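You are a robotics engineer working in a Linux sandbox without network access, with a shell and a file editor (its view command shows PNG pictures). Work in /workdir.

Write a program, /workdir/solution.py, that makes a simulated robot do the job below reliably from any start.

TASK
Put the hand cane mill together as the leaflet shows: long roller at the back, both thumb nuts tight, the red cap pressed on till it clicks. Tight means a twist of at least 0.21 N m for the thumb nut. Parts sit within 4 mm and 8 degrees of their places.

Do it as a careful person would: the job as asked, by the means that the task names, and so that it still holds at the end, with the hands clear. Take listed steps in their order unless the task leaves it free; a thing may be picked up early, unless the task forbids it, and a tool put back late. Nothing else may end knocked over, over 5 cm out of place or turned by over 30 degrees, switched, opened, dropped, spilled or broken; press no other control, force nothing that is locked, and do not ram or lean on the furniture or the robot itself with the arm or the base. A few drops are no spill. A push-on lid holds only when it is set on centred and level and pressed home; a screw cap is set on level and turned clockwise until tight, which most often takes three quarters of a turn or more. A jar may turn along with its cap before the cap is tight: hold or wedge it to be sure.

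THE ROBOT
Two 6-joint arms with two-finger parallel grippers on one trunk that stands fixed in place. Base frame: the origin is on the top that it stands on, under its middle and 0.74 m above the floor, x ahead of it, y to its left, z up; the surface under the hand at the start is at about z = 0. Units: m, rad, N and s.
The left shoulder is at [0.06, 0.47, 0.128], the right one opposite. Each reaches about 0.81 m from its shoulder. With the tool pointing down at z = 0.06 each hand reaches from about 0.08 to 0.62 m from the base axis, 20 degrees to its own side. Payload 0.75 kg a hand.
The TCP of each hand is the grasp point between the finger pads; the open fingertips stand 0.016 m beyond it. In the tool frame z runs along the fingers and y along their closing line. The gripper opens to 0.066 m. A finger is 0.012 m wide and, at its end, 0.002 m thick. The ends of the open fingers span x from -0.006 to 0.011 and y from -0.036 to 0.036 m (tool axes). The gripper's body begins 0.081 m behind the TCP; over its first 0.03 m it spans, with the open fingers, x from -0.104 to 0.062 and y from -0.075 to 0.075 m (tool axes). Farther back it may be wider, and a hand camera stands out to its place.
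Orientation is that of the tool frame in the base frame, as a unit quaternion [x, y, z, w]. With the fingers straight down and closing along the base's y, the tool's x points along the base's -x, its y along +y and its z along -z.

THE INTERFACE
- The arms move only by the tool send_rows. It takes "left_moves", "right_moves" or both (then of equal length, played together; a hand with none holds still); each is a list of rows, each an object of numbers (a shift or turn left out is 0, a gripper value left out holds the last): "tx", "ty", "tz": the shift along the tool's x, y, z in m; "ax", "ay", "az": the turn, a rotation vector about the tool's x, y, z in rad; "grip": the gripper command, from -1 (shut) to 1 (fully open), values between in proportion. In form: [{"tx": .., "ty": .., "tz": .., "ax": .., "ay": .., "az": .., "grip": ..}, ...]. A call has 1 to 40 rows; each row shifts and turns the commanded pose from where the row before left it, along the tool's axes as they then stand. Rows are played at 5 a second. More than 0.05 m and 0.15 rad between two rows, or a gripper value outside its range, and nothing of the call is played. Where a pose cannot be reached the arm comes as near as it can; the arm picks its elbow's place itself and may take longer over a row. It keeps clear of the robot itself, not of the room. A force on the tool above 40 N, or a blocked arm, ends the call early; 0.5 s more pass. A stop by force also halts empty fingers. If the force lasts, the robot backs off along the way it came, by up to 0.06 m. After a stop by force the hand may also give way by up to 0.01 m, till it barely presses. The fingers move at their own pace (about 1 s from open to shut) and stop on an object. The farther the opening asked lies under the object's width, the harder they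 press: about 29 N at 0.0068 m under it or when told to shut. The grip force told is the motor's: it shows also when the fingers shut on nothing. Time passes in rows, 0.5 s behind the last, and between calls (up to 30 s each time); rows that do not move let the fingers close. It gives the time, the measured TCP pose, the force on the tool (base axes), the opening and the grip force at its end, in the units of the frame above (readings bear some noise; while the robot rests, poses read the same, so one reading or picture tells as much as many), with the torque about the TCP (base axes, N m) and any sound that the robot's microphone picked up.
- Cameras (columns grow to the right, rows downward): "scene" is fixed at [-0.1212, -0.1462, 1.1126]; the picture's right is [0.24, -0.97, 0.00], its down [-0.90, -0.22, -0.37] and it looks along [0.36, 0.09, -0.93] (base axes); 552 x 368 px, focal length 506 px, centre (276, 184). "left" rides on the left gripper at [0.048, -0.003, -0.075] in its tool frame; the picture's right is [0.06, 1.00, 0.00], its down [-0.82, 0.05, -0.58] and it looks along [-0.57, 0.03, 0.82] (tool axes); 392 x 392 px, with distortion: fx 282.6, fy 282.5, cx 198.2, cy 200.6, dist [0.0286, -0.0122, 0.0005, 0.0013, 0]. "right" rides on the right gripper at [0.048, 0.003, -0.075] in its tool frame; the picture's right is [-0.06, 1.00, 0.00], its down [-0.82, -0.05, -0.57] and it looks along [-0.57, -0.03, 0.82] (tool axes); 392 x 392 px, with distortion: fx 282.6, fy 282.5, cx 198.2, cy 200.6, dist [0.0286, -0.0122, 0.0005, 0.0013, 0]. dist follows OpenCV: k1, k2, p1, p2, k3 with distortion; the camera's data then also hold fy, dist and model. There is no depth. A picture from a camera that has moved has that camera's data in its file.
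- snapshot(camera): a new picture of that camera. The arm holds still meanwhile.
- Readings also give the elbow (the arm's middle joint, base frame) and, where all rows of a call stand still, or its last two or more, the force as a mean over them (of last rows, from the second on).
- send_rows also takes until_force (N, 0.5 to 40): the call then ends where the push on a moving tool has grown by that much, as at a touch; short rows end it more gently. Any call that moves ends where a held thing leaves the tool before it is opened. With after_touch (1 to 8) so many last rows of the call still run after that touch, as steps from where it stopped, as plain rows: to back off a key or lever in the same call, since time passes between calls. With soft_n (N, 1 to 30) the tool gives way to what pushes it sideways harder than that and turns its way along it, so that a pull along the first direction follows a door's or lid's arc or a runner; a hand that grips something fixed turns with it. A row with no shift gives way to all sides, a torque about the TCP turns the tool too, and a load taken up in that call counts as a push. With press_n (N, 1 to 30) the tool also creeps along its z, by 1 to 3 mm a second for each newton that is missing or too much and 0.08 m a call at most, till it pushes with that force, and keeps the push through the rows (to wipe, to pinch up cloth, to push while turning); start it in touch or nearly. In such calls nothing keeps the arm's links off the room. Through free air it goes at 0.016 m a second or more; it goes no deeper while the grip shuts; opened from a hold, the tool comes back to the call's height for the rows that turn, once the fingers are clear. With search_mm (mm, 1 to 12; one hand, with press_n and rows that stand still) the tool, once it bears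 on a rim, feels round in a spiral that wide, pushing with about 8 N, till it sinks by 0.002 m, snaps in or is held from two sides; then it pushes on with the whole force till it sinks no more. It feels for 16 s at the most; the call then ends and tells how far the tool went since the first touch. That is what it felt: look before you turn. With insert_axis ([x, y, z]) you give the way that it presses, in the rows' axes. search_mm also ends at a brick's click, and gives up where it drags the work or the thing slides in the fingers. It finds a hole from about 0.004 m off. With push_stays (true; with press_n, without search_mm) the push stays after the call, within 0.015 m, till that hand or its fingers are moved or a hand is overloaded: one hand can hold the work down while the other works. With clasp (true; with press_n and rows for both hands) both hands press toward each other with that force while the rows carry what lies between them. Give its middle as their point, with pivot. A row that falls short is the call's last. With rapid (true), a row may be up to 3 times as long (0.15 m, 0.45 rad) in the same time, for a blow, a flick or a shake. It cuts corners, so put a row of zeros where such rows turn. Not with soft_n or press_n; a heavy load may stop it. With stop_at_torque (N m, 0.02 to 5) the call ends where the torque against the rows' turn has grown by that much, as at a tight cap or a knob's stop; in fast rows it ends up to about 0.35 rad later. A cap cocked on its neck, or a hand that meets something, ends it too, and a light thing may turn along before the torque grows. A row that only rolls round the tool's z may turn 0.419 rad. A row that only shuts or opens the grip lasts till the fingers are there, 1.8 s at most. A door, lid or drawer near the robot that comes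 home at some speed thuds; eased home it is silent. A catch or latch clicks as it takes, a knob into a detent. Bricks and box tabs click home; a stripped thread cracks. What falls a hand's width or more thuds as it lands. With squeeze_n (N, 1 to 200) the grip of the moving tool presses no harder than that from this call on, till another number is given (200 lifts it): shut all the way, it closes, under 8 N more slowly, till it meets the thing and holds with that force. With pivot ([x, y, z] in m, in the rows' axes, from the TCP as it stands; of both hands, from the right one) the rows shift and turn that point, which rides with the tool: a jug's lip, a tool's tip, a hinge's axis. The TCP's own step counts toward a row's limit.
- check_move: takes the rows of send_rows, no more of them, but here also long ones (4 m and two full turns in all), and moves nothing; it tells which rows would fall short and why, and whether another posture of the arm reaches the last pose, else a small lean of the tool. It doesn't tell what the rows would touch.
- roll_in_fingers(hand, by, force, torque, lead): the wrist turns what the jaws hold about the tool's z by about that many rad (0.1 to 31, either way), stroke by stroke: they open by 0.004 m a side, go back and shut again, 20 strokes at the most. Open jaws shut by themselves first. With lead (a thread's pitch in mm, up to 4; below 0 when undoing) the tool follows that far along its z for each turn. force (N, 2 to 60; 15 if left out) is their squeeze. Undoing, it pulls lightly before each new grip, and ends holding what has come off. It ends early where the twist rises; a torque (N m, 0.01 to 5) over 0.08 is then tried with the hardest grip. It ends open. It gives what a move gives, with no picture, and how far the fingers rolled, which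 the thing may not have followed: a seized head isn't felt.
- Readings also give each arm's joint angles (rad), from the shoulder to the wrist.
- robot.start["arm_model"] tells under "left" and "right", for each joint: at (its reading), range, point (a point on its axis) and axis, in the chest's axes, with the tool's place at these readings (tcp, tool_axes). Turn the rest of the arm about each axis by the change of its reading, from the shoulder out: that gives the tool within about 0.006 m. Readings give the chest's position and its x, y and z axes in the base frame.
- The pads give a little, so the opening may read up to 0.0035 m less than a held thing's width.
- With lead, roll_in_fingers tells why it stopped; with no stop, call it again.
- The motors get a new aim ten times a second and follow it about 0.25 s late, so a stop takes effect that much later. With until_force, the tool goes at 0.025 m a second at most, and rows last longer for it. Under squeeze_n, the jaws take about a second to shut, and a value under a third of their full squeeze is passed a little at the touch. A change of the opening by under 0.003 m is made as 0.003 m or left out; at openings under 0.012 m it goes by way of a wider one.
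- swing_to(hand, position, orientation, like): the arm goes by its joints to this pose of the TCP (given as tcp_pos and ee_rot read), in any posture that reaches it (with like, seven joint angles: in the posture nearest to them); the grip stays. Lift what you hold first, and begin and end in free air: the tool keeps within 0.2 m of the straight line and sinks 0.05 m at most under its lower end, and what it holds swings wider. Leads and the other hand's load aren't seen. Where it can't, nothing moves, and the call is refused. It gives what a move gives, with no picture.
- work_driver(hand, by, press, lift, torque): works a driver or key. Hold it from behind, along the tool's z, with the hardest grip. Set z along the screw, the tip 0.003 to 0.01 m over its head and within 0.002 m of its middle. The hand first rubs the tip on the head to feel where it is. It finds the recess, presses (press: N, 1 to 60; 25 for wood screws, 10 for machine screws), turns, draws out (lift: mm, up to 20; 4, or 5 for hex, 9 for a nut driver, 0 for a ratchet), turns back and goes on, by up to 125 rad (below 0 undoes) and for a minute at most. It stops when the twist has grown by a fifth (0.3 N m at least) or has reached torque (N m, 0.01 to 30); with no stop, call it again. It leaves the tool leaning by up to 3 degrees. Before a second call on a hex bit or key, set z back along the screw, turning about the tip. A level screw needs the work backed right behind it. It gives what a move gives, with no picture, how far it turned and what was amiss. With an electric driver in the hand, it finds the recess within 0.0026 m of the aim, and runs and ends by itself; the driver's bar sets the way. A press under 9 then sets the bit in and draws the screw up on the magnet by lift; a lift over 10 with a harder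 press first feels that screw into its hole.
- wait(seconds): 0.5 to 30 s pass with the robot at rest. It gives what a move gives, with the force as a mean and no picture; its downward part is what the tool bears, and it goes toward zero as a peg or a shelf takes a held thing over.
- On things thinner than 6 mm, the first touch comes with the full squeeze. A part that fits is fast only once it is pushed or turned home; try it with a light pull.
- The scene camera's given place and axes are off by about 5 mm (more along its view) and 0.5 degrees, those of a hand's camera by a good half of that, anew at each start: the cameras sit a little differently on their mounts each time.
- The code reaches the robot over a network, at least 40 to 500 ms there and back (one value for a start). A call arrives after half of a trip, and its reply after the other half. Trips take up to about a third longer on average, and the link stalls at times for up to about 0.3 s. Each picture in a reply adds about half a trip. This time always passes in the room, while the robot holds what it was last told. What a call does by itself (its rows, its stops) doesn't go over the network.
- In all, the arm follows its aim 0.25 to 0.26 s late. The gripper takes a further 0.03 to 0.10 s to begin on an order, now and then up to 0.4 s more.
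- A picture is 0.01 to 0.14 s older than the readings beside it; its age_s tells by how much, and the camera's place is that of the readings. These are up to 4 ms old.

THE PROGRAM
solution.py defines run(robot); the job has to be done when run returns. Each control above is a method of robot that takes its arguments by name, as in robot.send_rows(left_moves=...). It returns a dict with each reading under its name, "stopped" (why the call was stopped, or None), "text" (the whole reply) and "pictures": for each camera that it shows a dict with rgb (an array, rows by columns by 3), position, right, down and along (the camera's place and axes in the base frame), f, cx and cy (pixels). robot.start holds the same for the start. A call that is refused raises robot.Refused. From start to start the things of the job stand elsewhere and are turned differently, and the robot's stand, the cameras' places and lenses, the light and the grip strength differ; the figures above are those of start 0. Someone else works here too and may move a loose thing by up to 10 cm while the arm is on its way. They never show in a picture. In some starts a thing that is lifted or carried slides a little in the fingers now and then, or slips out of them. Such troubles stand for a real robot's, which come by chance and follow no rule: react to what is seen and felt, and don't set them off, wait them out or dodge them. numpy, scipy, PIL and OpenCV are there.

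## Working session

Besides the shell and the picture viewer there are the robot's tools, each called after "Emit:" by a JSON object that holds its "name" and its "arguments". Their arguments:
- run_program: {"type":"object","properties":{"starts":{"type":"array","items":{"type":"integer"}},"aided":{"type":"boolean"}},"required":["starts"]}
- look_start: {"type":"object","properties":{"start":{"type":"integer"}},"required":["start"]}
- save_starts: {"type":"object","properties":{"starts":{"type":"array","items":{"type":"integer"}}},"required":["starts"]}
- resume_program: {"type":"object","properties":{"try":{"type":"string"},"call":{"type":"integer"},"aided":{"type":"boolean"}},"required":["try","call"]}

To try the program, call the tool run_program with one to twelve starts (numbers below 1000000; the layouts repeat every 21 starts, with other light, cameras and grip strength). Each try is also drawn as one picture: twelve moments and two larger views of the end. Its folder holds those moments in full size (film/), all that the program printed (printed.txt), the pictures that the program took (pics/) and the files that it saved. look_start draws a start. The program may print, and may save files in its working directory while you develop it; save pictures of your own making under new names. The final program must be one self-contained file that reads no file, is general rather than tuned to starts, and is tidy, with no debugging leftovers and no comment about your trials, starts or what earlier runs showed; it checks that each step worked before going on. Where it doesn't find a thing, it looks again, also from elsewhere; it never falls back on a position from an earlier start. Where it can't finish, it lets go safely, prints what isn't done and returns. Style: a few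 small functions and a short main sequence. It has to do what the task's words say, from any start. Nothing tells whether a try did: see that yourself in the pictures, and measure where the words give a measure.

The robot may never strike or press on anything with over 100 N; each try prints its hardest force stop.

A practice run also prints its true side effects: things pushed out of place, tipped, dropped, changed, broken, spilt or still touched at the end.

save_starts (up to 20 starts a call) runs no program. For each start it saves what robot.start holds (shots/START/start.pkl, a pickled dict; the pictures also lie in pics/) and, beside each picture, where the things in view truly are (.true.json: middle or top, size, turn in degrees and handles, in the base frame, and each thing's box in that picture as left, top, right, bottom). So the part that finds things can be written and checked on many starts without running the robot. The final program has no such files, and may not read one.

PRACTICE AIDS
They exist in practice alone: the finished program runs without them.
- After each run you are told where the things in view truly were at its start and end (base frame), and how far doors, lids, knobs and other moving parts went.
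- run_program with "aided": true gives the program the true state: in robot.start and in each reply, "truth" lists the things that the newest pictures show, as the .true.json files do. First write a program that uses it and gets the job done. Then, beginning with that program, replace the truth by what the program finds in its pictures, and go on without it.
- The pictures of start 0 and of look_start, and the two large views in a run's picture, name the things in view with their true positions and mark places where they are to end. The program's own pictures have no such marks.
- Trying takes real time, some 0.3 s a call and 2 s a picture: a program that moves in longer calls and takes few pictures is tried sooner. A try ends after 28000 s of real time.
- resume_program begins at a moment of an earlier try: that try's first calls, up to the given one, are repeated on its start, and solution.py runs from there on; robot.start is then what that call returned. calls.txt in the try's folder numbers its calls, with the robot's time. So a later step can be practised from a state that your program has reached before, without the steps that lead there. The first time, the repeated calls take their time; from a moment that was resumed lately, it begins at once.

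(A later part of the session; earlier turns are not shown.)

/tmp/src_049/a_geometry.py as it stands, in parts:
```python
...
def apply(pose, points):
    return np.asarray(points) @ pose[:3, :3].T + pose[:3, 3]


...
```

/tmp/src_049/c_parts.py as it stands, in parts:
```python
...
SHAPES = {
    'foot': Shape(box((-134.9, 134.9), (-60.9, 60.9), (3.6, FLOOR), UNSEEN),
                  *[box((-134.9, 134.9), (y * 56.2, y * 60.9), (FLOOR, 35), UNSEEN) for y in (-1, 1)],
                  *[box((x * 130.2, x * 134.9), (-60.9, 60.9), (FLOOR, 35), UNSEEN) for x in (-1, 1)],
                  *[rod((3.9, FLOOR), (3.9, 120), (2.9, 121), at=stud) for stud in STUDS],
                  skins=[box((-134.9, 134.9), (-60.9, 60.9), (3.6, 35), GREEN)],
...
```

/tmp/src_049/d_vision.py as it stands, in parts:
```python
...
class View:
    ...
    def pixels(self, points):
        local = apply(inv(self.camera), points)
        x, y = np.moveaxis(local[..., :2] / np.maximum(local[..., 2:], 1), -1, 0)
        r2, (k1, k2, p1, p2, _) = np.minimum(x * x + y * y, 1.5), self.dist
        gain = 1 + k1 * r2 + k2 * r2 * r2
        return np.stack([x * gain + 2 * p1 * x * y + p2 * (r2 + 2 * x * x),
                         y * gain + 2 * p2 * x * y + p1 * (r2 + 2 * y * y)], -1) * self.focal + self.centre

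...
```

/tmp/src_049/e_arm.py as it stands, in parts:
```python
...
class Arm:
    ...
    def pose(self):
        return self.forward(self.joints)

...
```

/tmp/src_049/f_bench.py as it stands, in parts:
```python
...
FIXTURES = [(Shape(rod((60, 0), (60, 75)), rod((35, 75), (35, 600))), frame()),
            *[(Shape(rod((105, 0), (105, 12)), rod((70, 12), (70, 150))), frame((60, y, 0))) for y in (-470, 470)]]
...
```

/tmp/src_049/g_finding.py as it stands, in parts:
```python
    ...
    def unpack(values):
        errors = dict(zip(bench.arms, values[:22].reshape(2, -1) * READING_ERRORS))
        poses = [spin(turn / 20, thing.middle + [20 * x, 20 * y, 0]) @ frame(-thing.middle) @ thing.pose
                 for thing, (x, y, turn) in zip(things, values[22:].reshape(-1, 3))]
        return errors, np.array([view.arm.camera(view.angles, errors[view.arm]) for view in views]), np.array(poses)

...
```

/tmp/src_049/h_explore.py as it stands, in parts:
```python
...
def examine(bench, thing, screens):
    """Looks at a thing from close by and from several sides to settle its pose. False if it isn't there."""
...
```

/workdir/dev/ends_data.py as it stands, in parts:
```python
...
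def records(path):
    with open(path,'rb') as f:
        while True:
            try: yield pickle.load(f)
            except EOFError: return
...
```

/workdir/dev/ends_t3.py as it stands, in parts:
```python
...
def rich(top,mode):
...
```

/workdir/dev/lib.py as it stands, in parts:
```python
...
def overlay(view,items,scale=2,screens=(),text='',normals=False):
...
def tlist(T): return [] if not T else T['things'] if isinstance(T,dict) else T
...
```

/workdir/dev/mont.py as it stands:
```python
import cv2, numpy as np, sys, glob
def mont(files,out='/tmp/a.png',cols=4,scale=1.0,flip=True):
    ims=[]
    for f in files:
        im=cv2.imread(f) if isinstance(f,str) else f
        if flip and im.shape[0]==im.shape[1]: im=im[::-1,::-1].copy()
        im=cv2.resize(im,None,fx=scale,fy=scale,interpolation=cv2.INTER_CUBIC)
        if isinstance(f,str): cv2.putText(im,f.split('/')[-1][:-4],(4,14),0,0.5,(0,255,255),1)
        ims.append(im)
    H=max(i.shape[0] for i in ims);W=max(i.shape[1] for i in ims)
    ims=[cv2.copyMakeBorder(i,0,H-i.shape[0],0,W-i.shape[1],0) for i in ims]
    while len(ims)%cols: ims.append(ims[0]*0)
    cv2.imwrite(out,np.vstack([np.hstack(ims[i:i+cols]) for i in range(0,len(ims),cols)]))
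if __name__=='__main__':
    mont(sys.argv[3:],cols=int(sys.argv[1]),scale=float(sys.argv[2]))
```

```bash
cd /workdir; printf "import sys; sys.path.insert(0,'/workdir/dev')\nfrom exp_upturn import run\n" > solution.py; cat solution.py; ls runs | tail -12; head -40 dev/lib.py
```

```text
import sys; sys.path.insert(0,'/workdir/dev')
from exp_upturn import run
047_start81
047_start82
047_start83
047_start84
048_start0
048_start12
048_start14
048_start17
048_start2
048_start20
048_start5
048_start9
import glob,os,sys
for f in sorted(glob.glob('/workdir/src/[a-z]_*.py')):
    exec(compile(open(f).read(),f,'exec'),globals())
import json,pickle,time
from mont import mont
np.set_printoptions(precision=2,suppress=True,linewidth=200)
def cam_of(p):
    U,_,V=np.linalg.svd(np.array([p['right'],p['down'],p['along']]).T); T=frame(np.array(p['position'])*1000); T[:3,:3]=U@V; return T
def load_pic(path):
    d=json.load(open(path[:-4]+'.json')); d['rgb']=cv2.imread(path)[:,:,::-1].copy(); return d
def load(path):
    d=load_pic(path); return View(d,cam_of(d))
COLS=((0,255,255),(255,0,255),(255,255,0),(0,0,255),(0,255,0),(255,128,0))
def overlay(view,items,scale=2,screens=(),text='',normals=False):
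    im=cv2.resize(view.image[:,:,::-1].copy(),None,fx=scale,fy=scale,interpolation=cv2.INTER_CUBIC)
    for k,(shape,pose) in enumerate(items):
        _,_,px,n,c=view.edges(shape,pose,[s for s in screens if s[0] is not shape],4)
        for (u,v),m in zip(px,n):
            p=(int((u+.5)*scale),int((v+.5)*scale)); cv2.circle(im,p,1 if scale>=2 else 0,COLS[k%6],-1)
            if normals: cv2.line(im,p,(int(p[0]+6*m[0]),int(p[1]+6*m[1])),COLS[k%6])
    if im.shape[0]==im.shape[1]: im=im[::-1,::-1].copy()
    if text: cv2.putText(im,text,(4,14),0,0.5,(0,255,255),1)
    return im
def sheet(ims,cols=4,scale=1.0,out='/tmp/a.png'): mont(ims,out,cols,scale,flip=False)
NAMES={'mill foot':'foot','strainer cup':'cup','bearing plate':'plate','thumb nut':'nut','crank cap':'cap'}
def truth_pose(t):
    n=NAMES.get(t['name'],t['name'])
    if n not in SHAPES: return n,None
    c=np.array(t['centre'])*1000; sh=SHAPES[n]; R=spin((t['yaw']-90*(n=='crank'))*DEG)
    mid={'foot':np.array([0,-8,60.5])}.get(n,sh.middle)
    if t['tilt']>45: R=R@frame(turn=(0,np.pi/2,0))
    T=frame(c-R[:3,:3]@mid)@R
    if t['tilt']<5 and abs(T[2,3])<1.5: T[2,3]=0
    return n,T
def truth_things(bench,truth):
    for t in (truth['things'] if isinstance(truth,dict) else truth):
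        n,T=truth_pose(t)
        if T is not None and not any(o.name==n and norm(o.pose[:3,3]-T[:3,3])<15 for o in bench.things):
            bench.things.append(Thing(n,T))
DBG={'n':0,'on':False,'calls':0}
```

Emit:
{"name": "run_program", "arguments": {"starts": [14,2,9,20], "aided": true}}

```text
start 14: the program ran to its end; ended at 2164 s after 759 calls; force stops 0; side effects: none; picture: runs/049_start14/film.png
truly, at the start (base frame, m): mill foot middle [0.246, -0.123, 0.061], turned 90.0 degrees; bush middle [0.389, -0.073, 0.011], turned -75.0 degrees; long roller middle [0.501, 0.166, 0.07], turned 150.0 degrees; drive gear middle [0.286, -0.315, 0.012], turned -90.0 degrees; bush middle [0.507, 0.245, 0.011], turned 71.0 degrees; short roller middle [0.326, 0.298, 0.052], turned -170.0 degrees; gear middle [0.438, -0.183, 0.008], turned -66.0 degrees; bush middle [0.214, 0.069, 0.011], turned -115.0 degrees; short roller middle [0.458, -0.058, 0.052], turned -79.0 degrees; gear middle [0.17, -0.608, 0.008], turned 131.0 degrees; spacer middle [0.397, 0.0, 0.034], turned -136.0 degrees; spacer middle [0.099, 0.014, 0.034], turned -4.0 degrees; strainer cup middle [0.217, 0.326, 0.015], turned -56.0 degrees; bearing plate middle [0.436, -0.447, 0.018], turned -95.0 degrees; crank middle [0.284, -0.479, 0.032], turned -14.0 degrees; thumb nut middle [0.114, -0.233, 0.008], turned 147.0 degrees
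truly, at the end (base frame, m): mill foot middle [0.246, -0.123, 0.061], turned 90.0 degrees; bush middle [0.389, -0.073, 0.011], turned -75.0 degrees; long roller middle [0.501, 0.166, 0.07], turned 150.0 degrees; drive gear middle [0.078, -0.114, 0.026], turned 136.0 degrees; bush middle [0.507, 0.245, 0.011], turned 71.0 degrees; short roller middle [0.326, 0.298, 0.052], turned -170.0 degrees; gear middle [0.107, 0.159, 0.008], turned 75.0 degrees; bush middle [0.214, 0.069, 0.011], turned -115.0 degrees; short roller middle [0.458, -0.058, 0.052], turned -79.0 degrees; gear middle [0.17, -0.608, 0.008], turned 131.0 degrees; spacer middle [0.397, 0.0, 0.034], turned -136.0 degrees; spacer middle [0.099, 0.014, 0.034], turned -4.0 degrees; strainer cup middle [0.087, 0.078, 0.015], turned -164.0 degrees; bearing plate middle [0.436, -0.447, 0.018], turned -95.0 degrees; crank middle [0.284, -0.479, 0.032], turned -14.0 degrees; thumb nut middle [0.114, -0.233, 0.008], turned 147.0 degrees
gear upright found at tilt 2 true (0, [7.0, 3.0, 3.0])
  on its side (90, [6.0, 2.0, 4.0])
gear turned down True (180, [6.0, -0.0, -0.0])
gear upturned found at tilt 179 true (180, [7.0, 0.0, 3.0])
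gear turned back True (0, [6.0, 0.0, -0.0])
cup upright found at tilt 1 true (0, [5.0, -0.0, 5.0])
  on its side (91, [7.0, -0.0, -0.0])
cup turned down True (178, [5.0, 0.0, 4.0])
cup upturned found at tilt 179 true (178, [7.0, 2.0, 5.0])
cup turned back True (0, [7.0, 0.0, 2.0])
drive gear upright found at tilt 0 true (0, [9.0, 2.0, 7.0])
  trouble down the drive gear is not where it should be
gave up drive gear the drive gear does not show anywhere

start 2: the program ran to its end; ended at 2267 s after 780 calls; force stops 0; side effects: none; picture: runs/049_start2/film.png
truly, at the start (base frame, m): mill foot middle [0.266, 0.056, 0.061], turned -94.0 degrees; bush middle [0.398, -0.049, 0.011], turned -22.0 degrees; long roller middle [0.47, 0.342, 0.07], turned 164.0 degrees; drive gear middle [0.277, -0.279, 0.012], turned 80.0 degrees; bush middle [0.287, 0.333, 0.011], turned -63.0 degrees; short roller middle [0.554, 0.37, 0.052], turned 95.0 degrees; gear middle [0.033, -0.114, 0.008], turned 13.0 degrees; bush middle [0.173, 0.396, 0.011], turned -124.0 degrees; short roller middle [0.219, 0.252, 0.052], turned -6.0 degrees; gear middle [0.257, -0.467, 0.008], turned -113.0 degrees; spacer middle [0.139, 0.164, 0.034], turned 12.0 degrees; spacer middle [0.236, 0.304, 0.034], turned 5.0 degrees; strainer cup middle [0.427, 0.075, 0.015], turned 86.0 degrees; bearing plate middle [0.391, -0.329, 0.018], turned -94.0 degrees; crank middle [0.249, -0.343, 0.032], turned 176.0 degrees; thumb nut middle [0.349, -0.157, 0.008], turned -8.0 degrees
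truly, at the end (base frame, m): mill foot middle [0.266, 0.056, 0.061], turned -94.0 degrees; bush middle [0.398, -0.049, 0.011], turned -22.0 degrees; long roller middle [0.47, 0.342, 0.07], turned 164.0 degrees; drive gear middle [0.277, -0.279, 0.012], turned 80.0 degrees; bush middle [0.287, 0.333, 0.011], turned -63.0 degrees; short roller middle [0.554, 0.37, 0.052], turned 95.0 degrees; gear middle [0.061, -0.136, 0.008], turned 148.0 degrees; bush middle [0.173, 0.396, 0.011], turned -124.0 degrees; short roller middle [0.219, 0.252, 0.052], turned -6.0 degrees; gear middle [0.257, -0.467, 0.008], turned -113.0 degrees; spacer middle [0.139, 0.164, 0.034], turned 12.0 degrees; spacer middle [0.236, 0.304, 0.034], turned 5.0 degrees; strainer cup middle [0.121, -0.037, 0.015], turned 89.0 degrees; bearing plate middle [0.391, -0.329, 0.018], turned -94.0 degrees; crank middle [0.249, -0.343, 0.032], turned 176.0 degrees; thumb nut middle [0.349, -0.157, 0.008], turned -8.0 degrees
gear upright found at tilt 0 true (0, [1.0, 4.0, 5.0])
  on its side (90, [0.0, 4.0, 3.0])
gear turned down True (180, [4.0, -2.0, 2.0])
gear upturned found at tilt 179 true (180, [3.0, 1.0, 2.0])
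gear turned back True (0, [1.0, 4.0, 6.0])
cup upright found at tilt 1 true (0, [2.0, -1.0, 2.0])
  on its side (90, [4.0, -0.0, 3.0])
cup turned down True (180, [1.0, 3.0, 3.0])
cup upturned found at tilt 178 true (180, [2.0, 3.0, 4.0])
cup turned back True (0, [2.0, 3.0, 4.0])
cap upright found at tilt 2 true None
  on its side None
cap turned down True None
cap upturned found at tilt 177 true None
cap turned back True None

start 9: the program ran to its end; ended at 2036 s after 680 calls; force stops 0; side effects: none; picture: runs/049_start9/film.png
truly, at the start (base frame, m): mill foot middle [0.229, -0.057, 0.061], turned -66.0 degrees; bush middle [0.387, -0.189, 0.011], turned 153.0 degrees; long roller middle [0.4, 0.18, 0.077], turned -90.0 degrees; drive gear middle [0.317, -0.416, 0.012], turned -60.0 degrees; bush middle [0.152, 0.332, 0.011], turned 46.0 degrees; short roller middle [0.4, 0.26, 0.059], turned -90.0 degrees; gear middle [0.299, -0.287, 0.008], turned 133.0 degrees; bush middle [0.491, 0.139, 0.011], turned -158.0 degrees; short roller middle [0.418, 0.014, 0.052], turned 42.0 degrees; gear middle [0.172, -0.564, 0.008], turned 4.0 degrees; spacer middle [0.364, 0.384, 0.034], turned -89.0 degrees; spacer middle [0.32, 0.358, 0.034], turned 132.0 degrees; strainer cup middle [0.523, 0.33, 0.015], turned -87.0 degrees; bearing plate middle [0.442, -0.446, 0.018], turned -96.0 degrees; crank middle [0.284, -0.617, 0.032], turned 125.0 degrees; thumb nut middle [0.053, -0.196, 0.008], turned -119.0 degrees
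truly, at the end (base frame, m): mill foot middle [0.229, -0.057, 0.061], turned -66.0 degrees; bush middle [0.387, -0.189, 0.011], turned 153.0 degrees; long roller middle [0.4, 0.18, 0.077], turned -90.0 degrees; drive gear middle [0.317, -0.416, 0.012], turned -60.0 degrees; bush middle [0.152, 0.332, 0.011], turned 46.0 degrees; short roller middle [0.4, 0.26, 0.059], turned -90.0 degrees; gear middle [0.083, 0.116, 0.008], turned 120.0 degrees; bush middle [0.08, -0.08, 0.011], turned 109.0 degrees; short roller middle [0.418, 0.014, 0.052], turned 42.0 degrees; spacer middle [0.364, 0.384, 0.034], turned -89.0 degrees; spacer middle [0.32, 0.358, 0.034], turned 132.0 degrees; strainer cup middle [0.121, -0.139, 0.015], turned -70.0 degrees; bearing plate middle [0.442, -0.446, 0.018], turned -96.0 degrees; crank middle [0.284, -0.617, 0.032], turned 125.0 degrees; thumb nut middle [0.053, -0.196, 0.008], turned -119.0 degrees; thumb nut middle [0.202, -0.446, 0.008], turned -69.0 degrees
gear upright found at tilt 1 true (0, [0.0, -1.0, 5.0])
  trouble down the right arm stopped short
gear turned down True (123, [26.0, -21.0, 27.0])
gear upturned found at tilt 179 true (123, [26.0, -21.0, 27.0])
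gear turned back True (0, [3.0, -1.0, 5.0])
cup upright found at tilt 1 true (0, [4.0, -4.0, 2.0])
  on its side (90, [1.0, -4.0, 1.0])
cup turned down True (180, [3.0, 3.0, 4.0])
cup upturned found at tilt 179 true (180, [2.0, 1.0, 2.0])
  trouble back the right arm stopped short
cup turned back True (0, [2.0, 1.0, 4.0])
bush upright found at tilt 1 true (0, [4.0, -4.0, -6.0])
  on its side (90, [1.0, -10.0, 5.0])
bush turned down True (180, [2.0, 2.0, 10.0])
bush upturned found at tilt 178 true (180, [2.0, 2.0, 9.0])
  trouble back the bush is not where it should be
bush turned back True (0, [1.0, 1.0, -1.0])

start 20: the program ran to its end; ended at 1416 s after 495 calls; force stops 0; side effects: none; picture: runs/049_start20/film.png
truly, at the start (base frame, m): mill foot middle [0.191, -0.131, 0.061], turned 83.0 degrees; bush middle [0.423, -0.167, 0.011], turned -5.0 degrees; long roller middle [0.318, 0.116, 0.07], turned -48.0 degrees; drive gear middle [0.351, -0.112, 0.012], turned -165.0 degrees; bush middle [0.22, 0.059, 0.011], turned -5.0 degrees; short roller middle [0.517, 0.237, 0.052], turned -80.0 degrees; gear middle [0.487, -0.375, 0.008], turned 132.0 degrees; bush middle [0.089, 0.054, 0.011], turned -101.0 degrees; short roller middle [0.346, -0.005, 0.052], turned -86.0 degrees; gear middle [0.251, -0.476, 0.008], turned -28.0 degrees; spacer middle [0.341, -0.205, 0.034], turned -84.0 degrees; spacer middle [0.41, -0.036, 0.034], turned -34.0 degrees; strainer cup middle [0.076, 0.111, 0.015], turned -19.0 degrees; bearing plate middle [0.361, -0.359, 0.018], turned -95.0 degrees; crank middle [0.125, -0.638, 0.032], turned 49.0 degrees; thumb nut middle [0.23, -0.349, 0.008], turned -101.0 degrees
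truly, at the end (base frame, m): mill foot middle [0.191, -0.131, 0.061], turned 83.0 degrees; bush middle [0.423, -0.167, 0.011], turned -5.0 degrees; long roller middle [0.318, 0.116, 0.07], turned -48.0 degrees; drive gear middle [0.351, -0.112, 0.012], turned -165.0 degrees; bush middle [0.22, 0.059, 0.011], turned -5.0 degrees; short roller middle [0.517, 0.237, 0.052], turned -80.0 degrees; gear middle [0.058, -0.137, 0.008], turned -156.0 degrees; bush middle [0.089, 0.054, 0.011], turned -101.0 degrees; short roller middle [0.346, -0.005, 0.052], turned -86.0 degrees; gear middle [0.251, -0.476, 0.008], turned -28.0 degrees; spacer middle [0.341, -0.205, 0.034], turned -84.0 degrees; spacer middle [0.41, -0.036, 0.034], turned -34.0 degrees; strainer cup middle [0.059, 0.134, 0.015], turned 112.0 degrees; bearing plate middle [0.361, -0.359, 0.018], turned -95.0 degrees; crank middle [0.125, -0.638, 0.032], turned 49.0 degrees; thumb nut middle [0.23, -0.349, 0.008], turned -101.0 degrees
gear upright found at tilt 1 true (0, [-4.0, -2.0, 2.0])
  on its side (90, [-3.0, 0.0, 2.0])
gear turned down True (180, [-1.0, -6.0, -0.0])
gear upturned found at tilt 179 true (180, [-1.0, -2.0, 1.0])
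gear turned back True (0, [-1.0, 1.0, 4.0])
cup upright found at tilt 1 true (0, [-1.0, -2.0, 2.0])
  on its side (90, [1.0, -4.0, 1.0])
cup turned down True (180, [-2.0, -3.0, 1.0])
cup upturned found at tilt 179 true (180, [-1.0, -2.0, 3.0])
cup turned back True (0, [-1.0, -4.0, 4.0])
bush upright found at tilt 1 true (0, [-1.0, -1.0, -5.0])
  trouble down no stop
  trouble down no stop
  trouble down no stop
  trouble down no stop
bush turned down False (0, [-1.0, -1.0, -5.0])
bush upturned found at tilt 2 true (0, [-1.0, -1.0, -5.0])
bush turned back True (0, [-1.0, -1.0, -5.0])
```

```bash
cd /workdir; cp /tmp/built_049.py solution.py; for d in runs/049_*; do echo "== $d"; cat $d/printed.txt | head -60; done
```

```text
== runs/049_start14
gear upright found at tilt 2 true (0, [7.0, 3.0, 3.0])
  on its side (90, [6.0, 2.0, 4.0])
gear turned down True (180, [6.0, -0.0, -0.0])
gear upturned found at tilt 179 true (180, [7.0, 0.0, 3.0])
gear turned back True (0, [6.0, 0.0, -0.0])
cup upright found at tilt 1 true (0, [5.0, -0.0, 5.0])
  on its side (91, [7.0, -0.0, -0.0])
cup turned down True (178, [5.0, 0.0, 4.0])
cup upturned found at tilt 179 true (178, [7.0, 2.0, 5.0])
cup turned back True (0, [7.0, 0.0, 2.0])
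drive gear upright found at tilt 0 true (0, [9.0, 2.0, 7.0])
  trouble down the drive gear is not where it should be
gave up drive gear the drive gear does not show anywhere
== runs/049_start2
gear upright found at tilt 0 true (0, [1.0, 4.0, 5.0])
  on its side (90, [0.0, 4.0, 3.0])
gear turned down True (180, [4.0, -2.0, 2.0])
gear upturned found at tilt 179 true (180, [3.0, 1.0, 2.0])
gear turned back True (0, [1.0, 4.0, 6.0])
cup upright found at tilt 1 true (0, [2.0, -1.0, 2.0])
  on its side (90, [4.0, -0.0, 3.0])
cup turned down True (180, [1.0, 3.0, 3.0])
cup upturned found at tilt 178 true (180, [2.0, 3.0, 4.0])
cup turned back True (0, [2.0, 3.0, 4.0])
cap upright found at tilt 2 true None
  on its side None
cap turned down True None
cap upturned found at tilt 177 true None
cap turned back True None
== runs/049_start20
gear upright found at tilt 1 true (0, [-4.0, -2.0, 2.0])
  on its side (90, [-3.0, 0.0, 2.0])
gear turned down True (180, [-1.0, -6.0, -0.0])
gear upturned found at tilt 179 true (180, [-1.0, -2.0, 1.0])
gear turned back True (0, [-1.0, 1.0, 4.0])
cup upright found at tilt 1 true (0, [-1.0, -2.0, 2.0])
  on its side (90, [1.0, -4.0, 1.0])
cup turned down True (180, [-2.0, -3.0, 1.0])
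cup upturned found at tilt 179 true (180, [-1.0, -2.0, 3.0])
cup turned back True (0, [-1.0, -4.0, 4.0])
bush upright found at tilt 1 true (0, [-1.0, -1.0, -5.0])
  trouble down no stop
  trouble down no stop
  trouble down no stop
  trouble down no stop
bush turned down False (0, [-1.0, -1.0, -5.0])
bush upturned found at tilt 2 true (0, [-1.0, -1.0, -5.0])
bush turned back True (0, [-1.0, -1.0, -5.0])
== runs/049_start9
gear upright found at tilt 1 true (0, [0.0, -1.0, 5.0])
  trouble down the right arm stopped short
gear turned down True (123, [26.0, -21.0, 27.0])
gear upturned found at tilt 179 true (123, [26.0, -21.0, 27.0])
gear turned back True (0, [3.0, -1.0, 5.0])
cup upright found at tilt 1 true (0, [4.0, -4.0, 2.0])
  on its side (90, [1.0, -4.0, 1.0])
cup turned down True (180, [3.0, 3.0, 4.0])
cup upturned found at tilt 179 true (180, [2.0, 1.0, 2.0])
  trouble back the right arm stopped short
cup turned back True (0, [2.0, 1.0, 4.0])
bush upright found at tilt 1 true (0, [4.0, -4.0, -6.0])
  on its side (90, [1.0, -10.0, 5.0])
bush turned down True (180, [2.0, 2.0, 10.0])
bush upturned found at tilt 178 true (180, [2.0, 2.0, 9.0])
  trouble back the bush is not where it should be
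bush turned back True (0, [1.0, 1.0, -1.0])
```

```bash
cd /workdir; ls runs/049_start14; grep -n "===== drive" -A40 runs/049_start14/log.txt | cut -c1-200 | head -80; cat dev/ends_data.py; sed -n 1,192p src/g_finding.py
```

```text
calls.pkl
calls.txt
dbg
examine.pkl
film
film.png
log.txt
pics
printed.txt
solution.py
views.pkl
222:c447 #64 ===== drive gear
223-c460 #64 CANDIDATE 4.3 [ 277.29 -316.05    5.9 ] 0
224-c468 #68 EXAMINE drive gear [ 277.29 -316.05    5.9 ] 0.86 549 [ 277.27 -316.95    4.48] 0
225-c468 #68 FACES drive gear [(0, 100), (179, -43)]
226-c468 #68 SHIFT drive gear [ 277.23 -316.95    4.51]
227-c468 #68 PLAN drive gear right 11.7 lean 45 [ 277.23 -316.95    4.51]
228-c469 #68 OUTLOOK [0. 0.]
229-c472 #68 SIGHT drive gear 0.97 157 [-0.93 -1.8  -0.79]
230-c472 #68 SQUARE [2.7 1.5 1.5]
231-c475 #69 SIGHT drive gear 0.94 266 [0.1  0.07 0.4 ]
232-c477 #70 SIGHT drive gear 0.95 262 [ 0.29  0.28 -0.23]
233-c478 #71 miss [-0.81  0.56  0.47  0.07 -0.27  0.09]
234-c482 #71 LOAD drive gear 0.93 [ 0.05 -0.03 -0.14 -0.17  0.56 -0.18] 24.8
235-c485 #72 FAR True [-5.58 -4.53 -2.89]
236-c486 #72 LOAD drive gear 0.92 [ 0.17  0.03 -0.18  0.24 -0.68  0.3 ] 24.8
237-c487 #73   at [-1.1  -3.67  5.18] F [ 0.  -1.1  0.1] strain -inf 0 T(-2 156 35) t90
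238-c488 #73   at [-0.4  -0.18  7.63] F [0.2 0.9 0.1] strain 0.0 0 T(1 155 37) t91
239-c489 #73   at [ 0.08 -0.75  6.37] F [0.1 0.1 1.1] strain 1.0 0 T(1 155 36) t91
240-c490 #73   at [ 0.22 -0.92  5.62] F [ 0.  -0.3 -0.3] strain -0.4 0.0 T(1 155 35) t91
241-c491 #73   at [-0.61  1.27  5.04] F [-0.7  0.4  1. ] strain 0.9 0 T(3 155 35) t91
242-c492 #73   at [ 0.15 -0.61  3.04] F [ 0.2 -1.  -1.8] strain -1.9 0 T(1 155 33) t91
243-c493 #73   at [ 0.28 -1.36  0.33] F [ 1.3 -1.2  0.1] strain 0.0 0 T(-0 154 30) t91
244-c494 #73   at [ 0.44 -1.27 -0.21] F [ 0.2 -1.6 -0.2] strain 0.2 0.5 T(-0 154 30) t91
245-c495 #73   at [ 0.66 -0.9  -0.76] F [ 0.1 -1.6 -0.6] strain 0.3 1.0 T(1 154 29) t91
246-c496 #73   at [ 0.77 -0.86 -1.42] F [ 0.1 -0.7  0. ] strain 1.3 1.4 T(1 154 28) t91
247-c497 #73   at [-0.44 -0.2  -2.57] F [-2.2  0.9 -1.3] strain 0.1 1.5 T(2 155 27) t91
248-c498 #73   at [ 0.06 -0.28 -2.85] F [-0.9  1.   0. ] strain 2.2 2.3 T(2 155 27) t91
249-c499 #73   at [ 0.09  0.14 -2.8 ] F [-1.2  0.   0.8] strain 4.1 3.4 T(2 155 27) t91
250-c500 #73   at [ 0.12  0.97 -3.39] F [-1.  -1.7  4.7] strain 8.4 3.8 T(3 155 26) t91
251-c501 #73   at [ 0.1   1.45 -3.39] F [-0.6 -2.9  6. ] strain 10.7 4.8 T(3 155 26) t91
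252-c504 #73 SIGHT drive gear 0.34 189 [-1.13  1.98  0.46]
253-c504 #74 TROUBLE the drive gear is not where it should be
254-c515 #74 CANDIDATE 4.8 [  53.29 -122.4    25.5 ] 90
255-c523 #78 EXAMINE drive gear [  53.29 -122.4    25.5 ] 0.3 480 [  53.24 -116.06   18.29] 88
256-c523 #78 CANDIDATE 4.2 [167.38 -10.15  55.5 ] 90
257-c532 #82 EXAMINE drive gear [167.38 -10.15  55.5 ] 0.25 528 [181.75 -10.2   52.5 ] 63
258-c579 #82 CANDIDATE 4.1 [ 40.67 656.68  25.5 ] 90
259-c589 #86 EXAMINE drive gear [ 40.67 656.68  25.5 ] 0.33 696 [ 27.91 650.6   29.77] 90
260-c589 #86 CANDIDATE 3.8 [ 62.12 659.26  25.5 ] 90
261-c599 #90 EXAMINE drive gear [ 62.12 659.26  25.5 ] 0.22 741 [ 74.32 663.18  33.83] 87
262-c599 #90 CANDIDATE 3.6 [ 56.63 693.12  25.5 ] 90
from lib import *
import lib,re
def records(path):
    with open(path,'rb') as f:
        while True:
            try: yield pickle.load(f)
            except EOFError: return
def unpack(r):
    V=[]
    for (pic,cam),scr in r['views']:
        V.append(View(pic,cam,[(Shape(*[Solid(c) for c in split(pts)]),p) for pts,p in scr]))
    return V
def split(pts): return np.split(pts,2)
if __name__=='__main__':
    out=[]
    for p in sorted(glob.glob('/workdir/runs/04[0-9]*/examine.pkl')+glob.glob('/workdir/runs/03[6-9]*/examine.pkl')):
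        L=[l for l in open(p.replace('examine.pkl','log.txt')) if ' EXAMINE ' in l]
        for r,l in zip(records(p),L):
            q=float(re.search(r'\] (0\.\d+|0) ',l).group(1))
            if r['name'] in UPTURNED_HOLDS and q>0.5:
                V=unpack(r); scr=[(SHAPES[n],P) for n,P in r['screens']]+FIXTURES
                f=lib._settle(V,SHAPES[r['name']],r['guess'],scr)
                T=[x for x in tlist(r['truth']) if NAMES.get(x['name'],x['name'])==r['name'] and norm(np.array(x['centre'])*1000-apply(f.pose,SHAPES[r['name']].core))<20]
                r.update(run=p.split('/')[-2],found=f.pose,q=f.quality,tilt=T[0]['tilt'] if T else None); r.pop('truth'); out.append(r)
                print(len(out)-1,r['run'],r['call'],r['name'],round(q,2),round(f.quality,2),round(tilt_of(f.pose)/DEG),r['tilt'],flush=True)
    pickle.dump(out,open('/tmp/ends.pkl','wb'))


# ---------------------------------------------------------------- finding things in pictures

TABLE = (-40, -740), (700, 740)
FAR_SIDE = (520, -400), (690, 400)
Candidate = namedtuple('Candidate', 'score thing')


def resting_poses(name, tilt, floor):
    """The ways in which a thing may rest on a floor, tilted by so many degrees, with its core over the origin."""
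    angles = range(0, 180 if name == 'spacer' else 360, 15) if tilt % 180 else KINDS[name].turns
    return [resting(SHAPES[name], spin(angle * DEG) @ frame(turn=(0, tilt * DEG, 0)), (0, 0, floor)) for angle in angles]


def levelled(shape, pose, rest):
    """A pose with the place and the turn of the first one, and the height and the lean of the second."""
    was, now = apply(rest, shape.core), apply(pose, shape.core)
    return spin(yaw_of(pose @ inv(rest)), (*now[:2], was[2])) @ frame(-was) @ rest


def racked(pose, screens):
    """The pose, raised to the floor of the rack's holes if it stands in the rack."""
    inside = any(shape is SHAPES['rack'] and shape.distance((inv(place) @ pose)[None, :3, 3])[0] < 1 for shape, place in screens)
    return above(pose, RACK_FLOOR * (inside and tilt_of(pose) < 1))


def distances(screens, points, limit):
    """How far each point is from the nearest of the screens, up to a limit."""
    least = np.full(len(points), float(limit))
    for shape, pose in screens:
        local = apply(inv(pose), points)
        near = length(local - shape.middle) < shape.radius + limit
        least[near] = np.minimum(least[near], shape.distance(local[near]))
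    return least


def likely_spots(views, tint, floor, height, spacing, screens, area):
    """Places on a floor that known things don't take up and that show the given tint, if there is one, at a height."""
    spots = np.mgrid[area[0][0]:area[1][0]:spacing, area[0][1]:area[1][1]:spacing, height:height + 1].reshape(3, -1).T
    if floor in DECKS:
        spots = spots[distances(screens, spots - [0, 0, height - floor], 3) < 3]
    if tint != ANY:
        votes = np.zeros(len(spots))
        for view in views:
            seen = view.frames(spots)
            x, y = view.pixels(spots[seen]).round().astype(int).T
            votes[seen] += np.where(view.tints[tint][y, x], 1, -0.5 * view.free[y, x])
        spots = spots[votes > 0]
    margin = 3 if floor in DECKS else 12
    return spots[distances(screens, spots, margin) >= margin] * [1, 1, 0]


def best_views(views, points, screens):
    """Those views that show most of the points from near by."""
    merits = [view.sees(points, screens).mean() / norm(view.camera[:3, 3] - points[0]) for view in views]
    return [views[i] for i in np.argsort(merits)[::-1][:5] if merits[i] > 0.4 * max(merits)]


def best_spot(views, shape, rest, spots, blur):
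    """The score and the pose of the spot at which a shape that rests in a given way meets the most edges."""
    middle, scores, count = spots.mean(0), np.zeros(len(spots)), 10
    for view in views:
        points, _, normals, cues = view.outline(shape, frame(middle) @ rest, 5 * blur)
        scores += view.support(view.pixels(points + (spots - middle)[:, None]), normals, cues, blur).sum(1)
        count += len(points)
    return scores.max() / np.sqrt(count), frame(spots[scores.argmax()]) @ rest


def rough_poses(views, name, tilt, floor, spacing, screens, area):
    """The most promising poses of a thing in an area, three at one place at the most."""
    shape, rests, scored, kept = SHAPES[name], resting_poses(name, tilt, floor), [], []
    core = apply(rests[0], shape.core)
    spots = likely_spots(views, KINDS[name].tint, floor, core[2], spacing, screens, area)
    patches = np.unique(spots // (22 * spacing), axis=0, return_inverse=True)[1].ravel()
    for here in (spots[patches == patch] for patch in set(patches)):
        near = best_views(views, here[::len(here) // 8 + 1] + core, ())
        scored += [best_spot(near, LOOKS[name], rest, here, min(2.8, 0.4 * spacing)) for rest in rests if near]
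    for _, pose in sorted(scored, key=lambda entry: -entry[0]):
        rivals = [other for other in kept if norm(apply(other, shape.core) - apply(pose, shape.core)) < 25]
        if len(kept) < 16 and len(rivals) < 3 and all(abs(gap(pose, other)) @ [1, 1, 1, 20, 20, 20] > 9 for other in rivals):
            kept.append(pose)
    return kept


def evidence(views, shape, pose, screens):
    """How far beyond chance the shape's outline meets edges in the views."""
    support = [view.support(*view.edges(shape, pose, screens, 6)[2:], 1.2) for view in views]
    return sum(map(np.sum, support)) / np.sqrt(10 + sum(map(len, support)))


def candidates(views, name, tilt, floor, screens, area=TABLE):
    """The places at which a thing that rests on a floor at a given tilt fits the views best."""
    shape, lying = SHAPES[name], tilt % 180
    spacing = max(5 if lying else 3, round(shape.radius / 21))
    for rest in rough_poses(views, name, tilt, floor, spacing, screens, area):
        rest, spot = racked(rest, screens), apply(rest, shape.core) * [1, 1, 0]
        near = best_views(views, apply(rest, shape.core) + circle(20, 0, sides=6), screens)
        if lying:
            spots = spot + np.mgrid[-8:9:2, -8:9:2, :1].reshape(3, -1).T
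            rest = max((best_spot(near, shape, spin((end + turn) * DEG) @ frame(-spot) @ rest, spots, 1.2)
                        for end in (0, 180) for turn in (-8, -4, 0, 4, 8)), key=lambda entry: entry[0])[1]
        pose = fit(near, shape, rest, (2 * spacing, 2 * spacing, spacing / 3, .008, .008, .15), frame(apply(rest, shape.core)),
                   spans=(3, 2) if lying else (min(8, spacing + 2), 4, 3, 2), screens=screens).pose
        yield Candidate(evidence(near, shape, pose, screens), Thing(name, levelled(shape, pose, rest)))


def assign(wanted, found):
    """The best candidate for each of the wanted names, no two at one place."""
    places = [[] for _ in wanted]
    for candidate in sorted(found, key=lambda candidate: -candidate.score):
        place = next((place for place in places if place and norm((place[0].thing.middle - candidate.thing.middle)[:2]) < 30), None)
        places.append([candidate]) if place is None else place.append(candidate)
    table = [[next((candidate for candidate in place if candidate.thing.name == name), Candidate(0, None)) for place in places]
             for name in wanted]
    scores = np.array([[candidate.score for candidate in row] for row in table])
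    log('FOUND', *[(wanted[r], round(float(scores[r, c]), 1)) for r, c in zip(*linear_sum_assignment(scores, maximize=True))])
    return [table[row][column] for row, column in zip(*linear_sum_assignment(scores, maximize=True))]


def locate(bench, views, names, area=TABLE):
    """Adds the missing things of the given names to the bench, where they explain the views best."""
    wanted = [name for name in names for _ in range(bench.missing(name))]
    if not wanted:
        return
    screens = [(thing.shape, thing.pose) for thing in bench.things if thing.name in KINDS] + FIXTURES
    found = [candidate for name in set(wanted) for candidate in candidates(views, name, 0, KINDS[name].height, screens, area)]
    weak = {name for name, candidate in zip(wanted, assign(wanted, found)) if candidate.score < 4.7}
    for family in MAY_LIE:
        for name in family & set(wanted) if family & weak else ():
            found += candidates([view.without(screens) for view in views], name, 90, 0, screens)
    bench.things += [candidate.thing for candidate in assign(wanted, found) if candidate.score > 2.7]


# ---------------------------------------------------------------- calibration

FOOT_POINTS = np.array([(x, y, FLOOR) for x in (-130, 0, 130) for y in (-58, 58)] + [(*stud, 120) for stud in STUDS])
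READING_ERRORS = np.array([.04] * 6 + [2] * 3 + [.004] * 2)


def calibrate_camera(arm):
    """Finds where the camera sits on the hand, from the fingertips in its picture."""
    view = arm.look()
    view.screens = []
    tips = Shape(*fingers(arm.width, FINGER[:2]))
    found = fit([view], tips, arm.pose, [3, 3, 4, .004, .004, .004], view.camera, spans=(30, 15, 6, 3, 2, 2))
    arm.mount = inv(found.pose) @ view.camera


def sightings(bench, views, things, span):
    """Where points of the things show: numbers of view and thing, the point on the thing, and its direction in the view."""
    for (v, view), (t, thing) in itertools.product(enumerate(views), enumerate(things)):
        whole = thing is bench.foot
        points = FOOT_POINTS if whole else thing.shape.core[None]
        points = points[view.frames(apply(thing.pose, points))]
        if len(points):
            screens = [(other.shape, other.pose) for other in things if other is not thing]
            found = fit([view], thing.shape, thing.pose, (15, 15, 15, .05, .05, .08) if whole else (15, 15, .1, .001, .001, .1),
                        start=slide(view, thing.shape, thing.pose, span, screens), screens=screens,
                        spans=(12, 8, 5, 3, 2, 2) if whole else (3, 2, 2))
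            if found.quality > 0.5 and found.count > (150 if whole else 20):
                yield from ((v, t, point, unit(apply(inv(view.camera) @ found.pose, point))) for point in points)


def calibrate(bench, views, span):
    """Corrects both arms' readings and the places of the things so that all views agree."""
    things = [thing for thing in bench.things if thing.name in ('foot', *HOLDS)]
    seen = list(sightings(bench, views, things, span))
    if len(seen) < 12:
        raise Trouble('the foot does not show well enough')
    which_view, which_thing, points, rays = map(np.array, zip(*seen))

    def unpack(values):
        errors = dict(zip(bench.arms, values[:22].reshape(2, -1) * READING_ERRORS))
        poses = [spin(turn / 20, thing.middle + [20 * x, 20 * y, 0]) @ frame(-thing.middle) @ thing.pose
                 for thing, (x, y, turn) in zip(things, values[22:].reshape(-1, 3))]
        return errors, np.array([view.arm.camera(view.angles, errors[view.arm]) for view in views]), np.array(poses)

    def misfit(values):
        _, cameras, poses = unpack(values)
        relative = inv(cameras)[which_view] @ poses[which_thing]
        expected = unit(np.einsum('nij,nj->ni', relative[:, :3, :3], points) + relative[:, :3, 3])
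        return np.r_[(expected - rays)[:, :2].ravel() / 0.0015, values]

    errors, cameras, poses = unpack(least_squares(misfit, np.zeros(22 + 3 * len(things)), loss='soft_l1', ftol=1e-3).x)
    for arm in bench.arms:
        arm.correct(errors[arm])
    for view, camera in zip(views, cameras):
        view.camera = camera
    for thing, pose in zip(things, poses):
        thing.pose = pose
    log('CAL', len(seen), [(arm.zero / DEG, arm.shift) for arm in bench.arms])
```

```bash
cd /workdir/dev; export OMP_NUM_THREADS=1 OPENBLAS_NUM_THREADS=1; cat > ends_t4.py <<'E'
from ends_t3 import *
ims=[]
R=list(records('/workdir/runs/049_start14/examine.pkl'))
print([(r['name'],r['call']) for r in R])
for r in R:
    if r['name']=='drive gear' and 500<r['call']<530:
        V=unpack(r); scr=[(SHAPES[n],P) for n,P in r['screens']]+FIXTURES
        print('guess',apply(r['guess'],SHAPES['drive gear'].core),r['guess'][:3,2],[ (x['centre'],x['tilt']) for x in tlist(r['truth']) if x['name']=='drive gear'])
        for sh in (SHAPES['drive gear'],rich(24,0),rich(24,1)):
            t=time.time(); f=lib._settle(V,sh,r['guess'],scr); print(round(f.quality,2),f.count,apply(f.pose,sh.core),f.pose[:3,2],round(time.time()-t,1))
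            for v in V:
                u,w=v.pixels(apply(f.pose,sh.core)[None])[0]; im=overlay(v,[(sh,f.pose)],3)[::-1,::-1].copy(); ims.append(cv2.getRectSubPix(im,(380,380),(float(u*3),float(w*3))))
mont(ims,'/tmp/a.png',4,1.0,flip=False)
E
python3 ends_t4.py; grep -n "class Thing" -A60 ../src/f_bench.py
```

```text
[('gear', 124), ('gear', 210), ('cup', 293), ('cup', 378), ('drive gear', 468), ('drive gear', 523), ('drive gear', 532), ('drive gear', 589), ('drive gear', 599), ('drive gear', 608), ('drive gear', 664), ('drive gear', 674), ('drive gear', 683), ('drive gear', 738), ('drive gear', 747), ('drive gear', 757)]
guess [  53.29 -122.4    25.5 ] [ 1.   -0.08  0.  ] [([0.078, -0.114, 0.026], 90)]
0.3 480 [  53.24 -116.06   18.29] [ 1.   -0.05  0.04] 2.3
0.26 585 [  63.34 -123.37   10.84] [0.98 0.18 0.03] 2.3
0.27 806 [  62.48 -120.04   28.49] [ 0.47  0.87 -0.14] 2.7
9:class Thing:
10-    def __init__(self, name, pose, lost=False):
11-        self.name, self.pose, self.lost = name, pose, lost
12-        self.known = self.fitted = False
13-
14-    @property
15-    def shape(self):
16-        return SHAPES[self.name]
17-
18-    @property
19-    def middle(self):
20-        return apply(self.pose, self.shape.core)
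21-
22-    @property
23-    def top(self):
24-        return apply(self.pose, self.shape.points)[:, 2].max()
25-
26-    @property
27-    def bottom(self):
28-        return apply(self.pose, self.shape.points)[:, 2].min()
29-
30-    @property
31-    def lying(self):
32-        return 1 < tilt_of(self.pose) < 2.3
33-
34-    @property
35-    def swings(self):
36-        """Whether the thing is heavy enough to swing upright when it is lifted by its top end."""
37-        return self.lying and self.name in ROLLERS
38-
39-    @property
40-    def upturned(self):
41-        return tilt_of(self.pose) >= 2.3 and self.name in UPTURNED_HOLDS
42-
43-    @property
44-    def hold(self):
45-        return (UPTURNED_HOLDS if self.upturned else HOLDS)[self.name]
46-
47-    def give_up(self):
48-        """Notes that the thing must be looked for again, and ends what is being done."""
49-        self.lost = True
50-        raise Trouble('the %s is not where it should be' % self.name)
51-
52-
53-class Bench:
54-    def __init__(self, robot):
55-        self.robot = robot
56-        self.arms = [Arm(robot, 'left'), Arm(robot, 'right')]
57-        self.things = []
58-
59-    @property
60-    def foot(self):
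61-        for thing in self.things:
62-            if thing.name == 'foot':
63-                return thing
64-        raise Trouble('the foot does not show')
65-
66-    def other(self, arm):
67-        return self.arms[arm is self.arms[0]]
68-
69-    def nearest(self, point):
```

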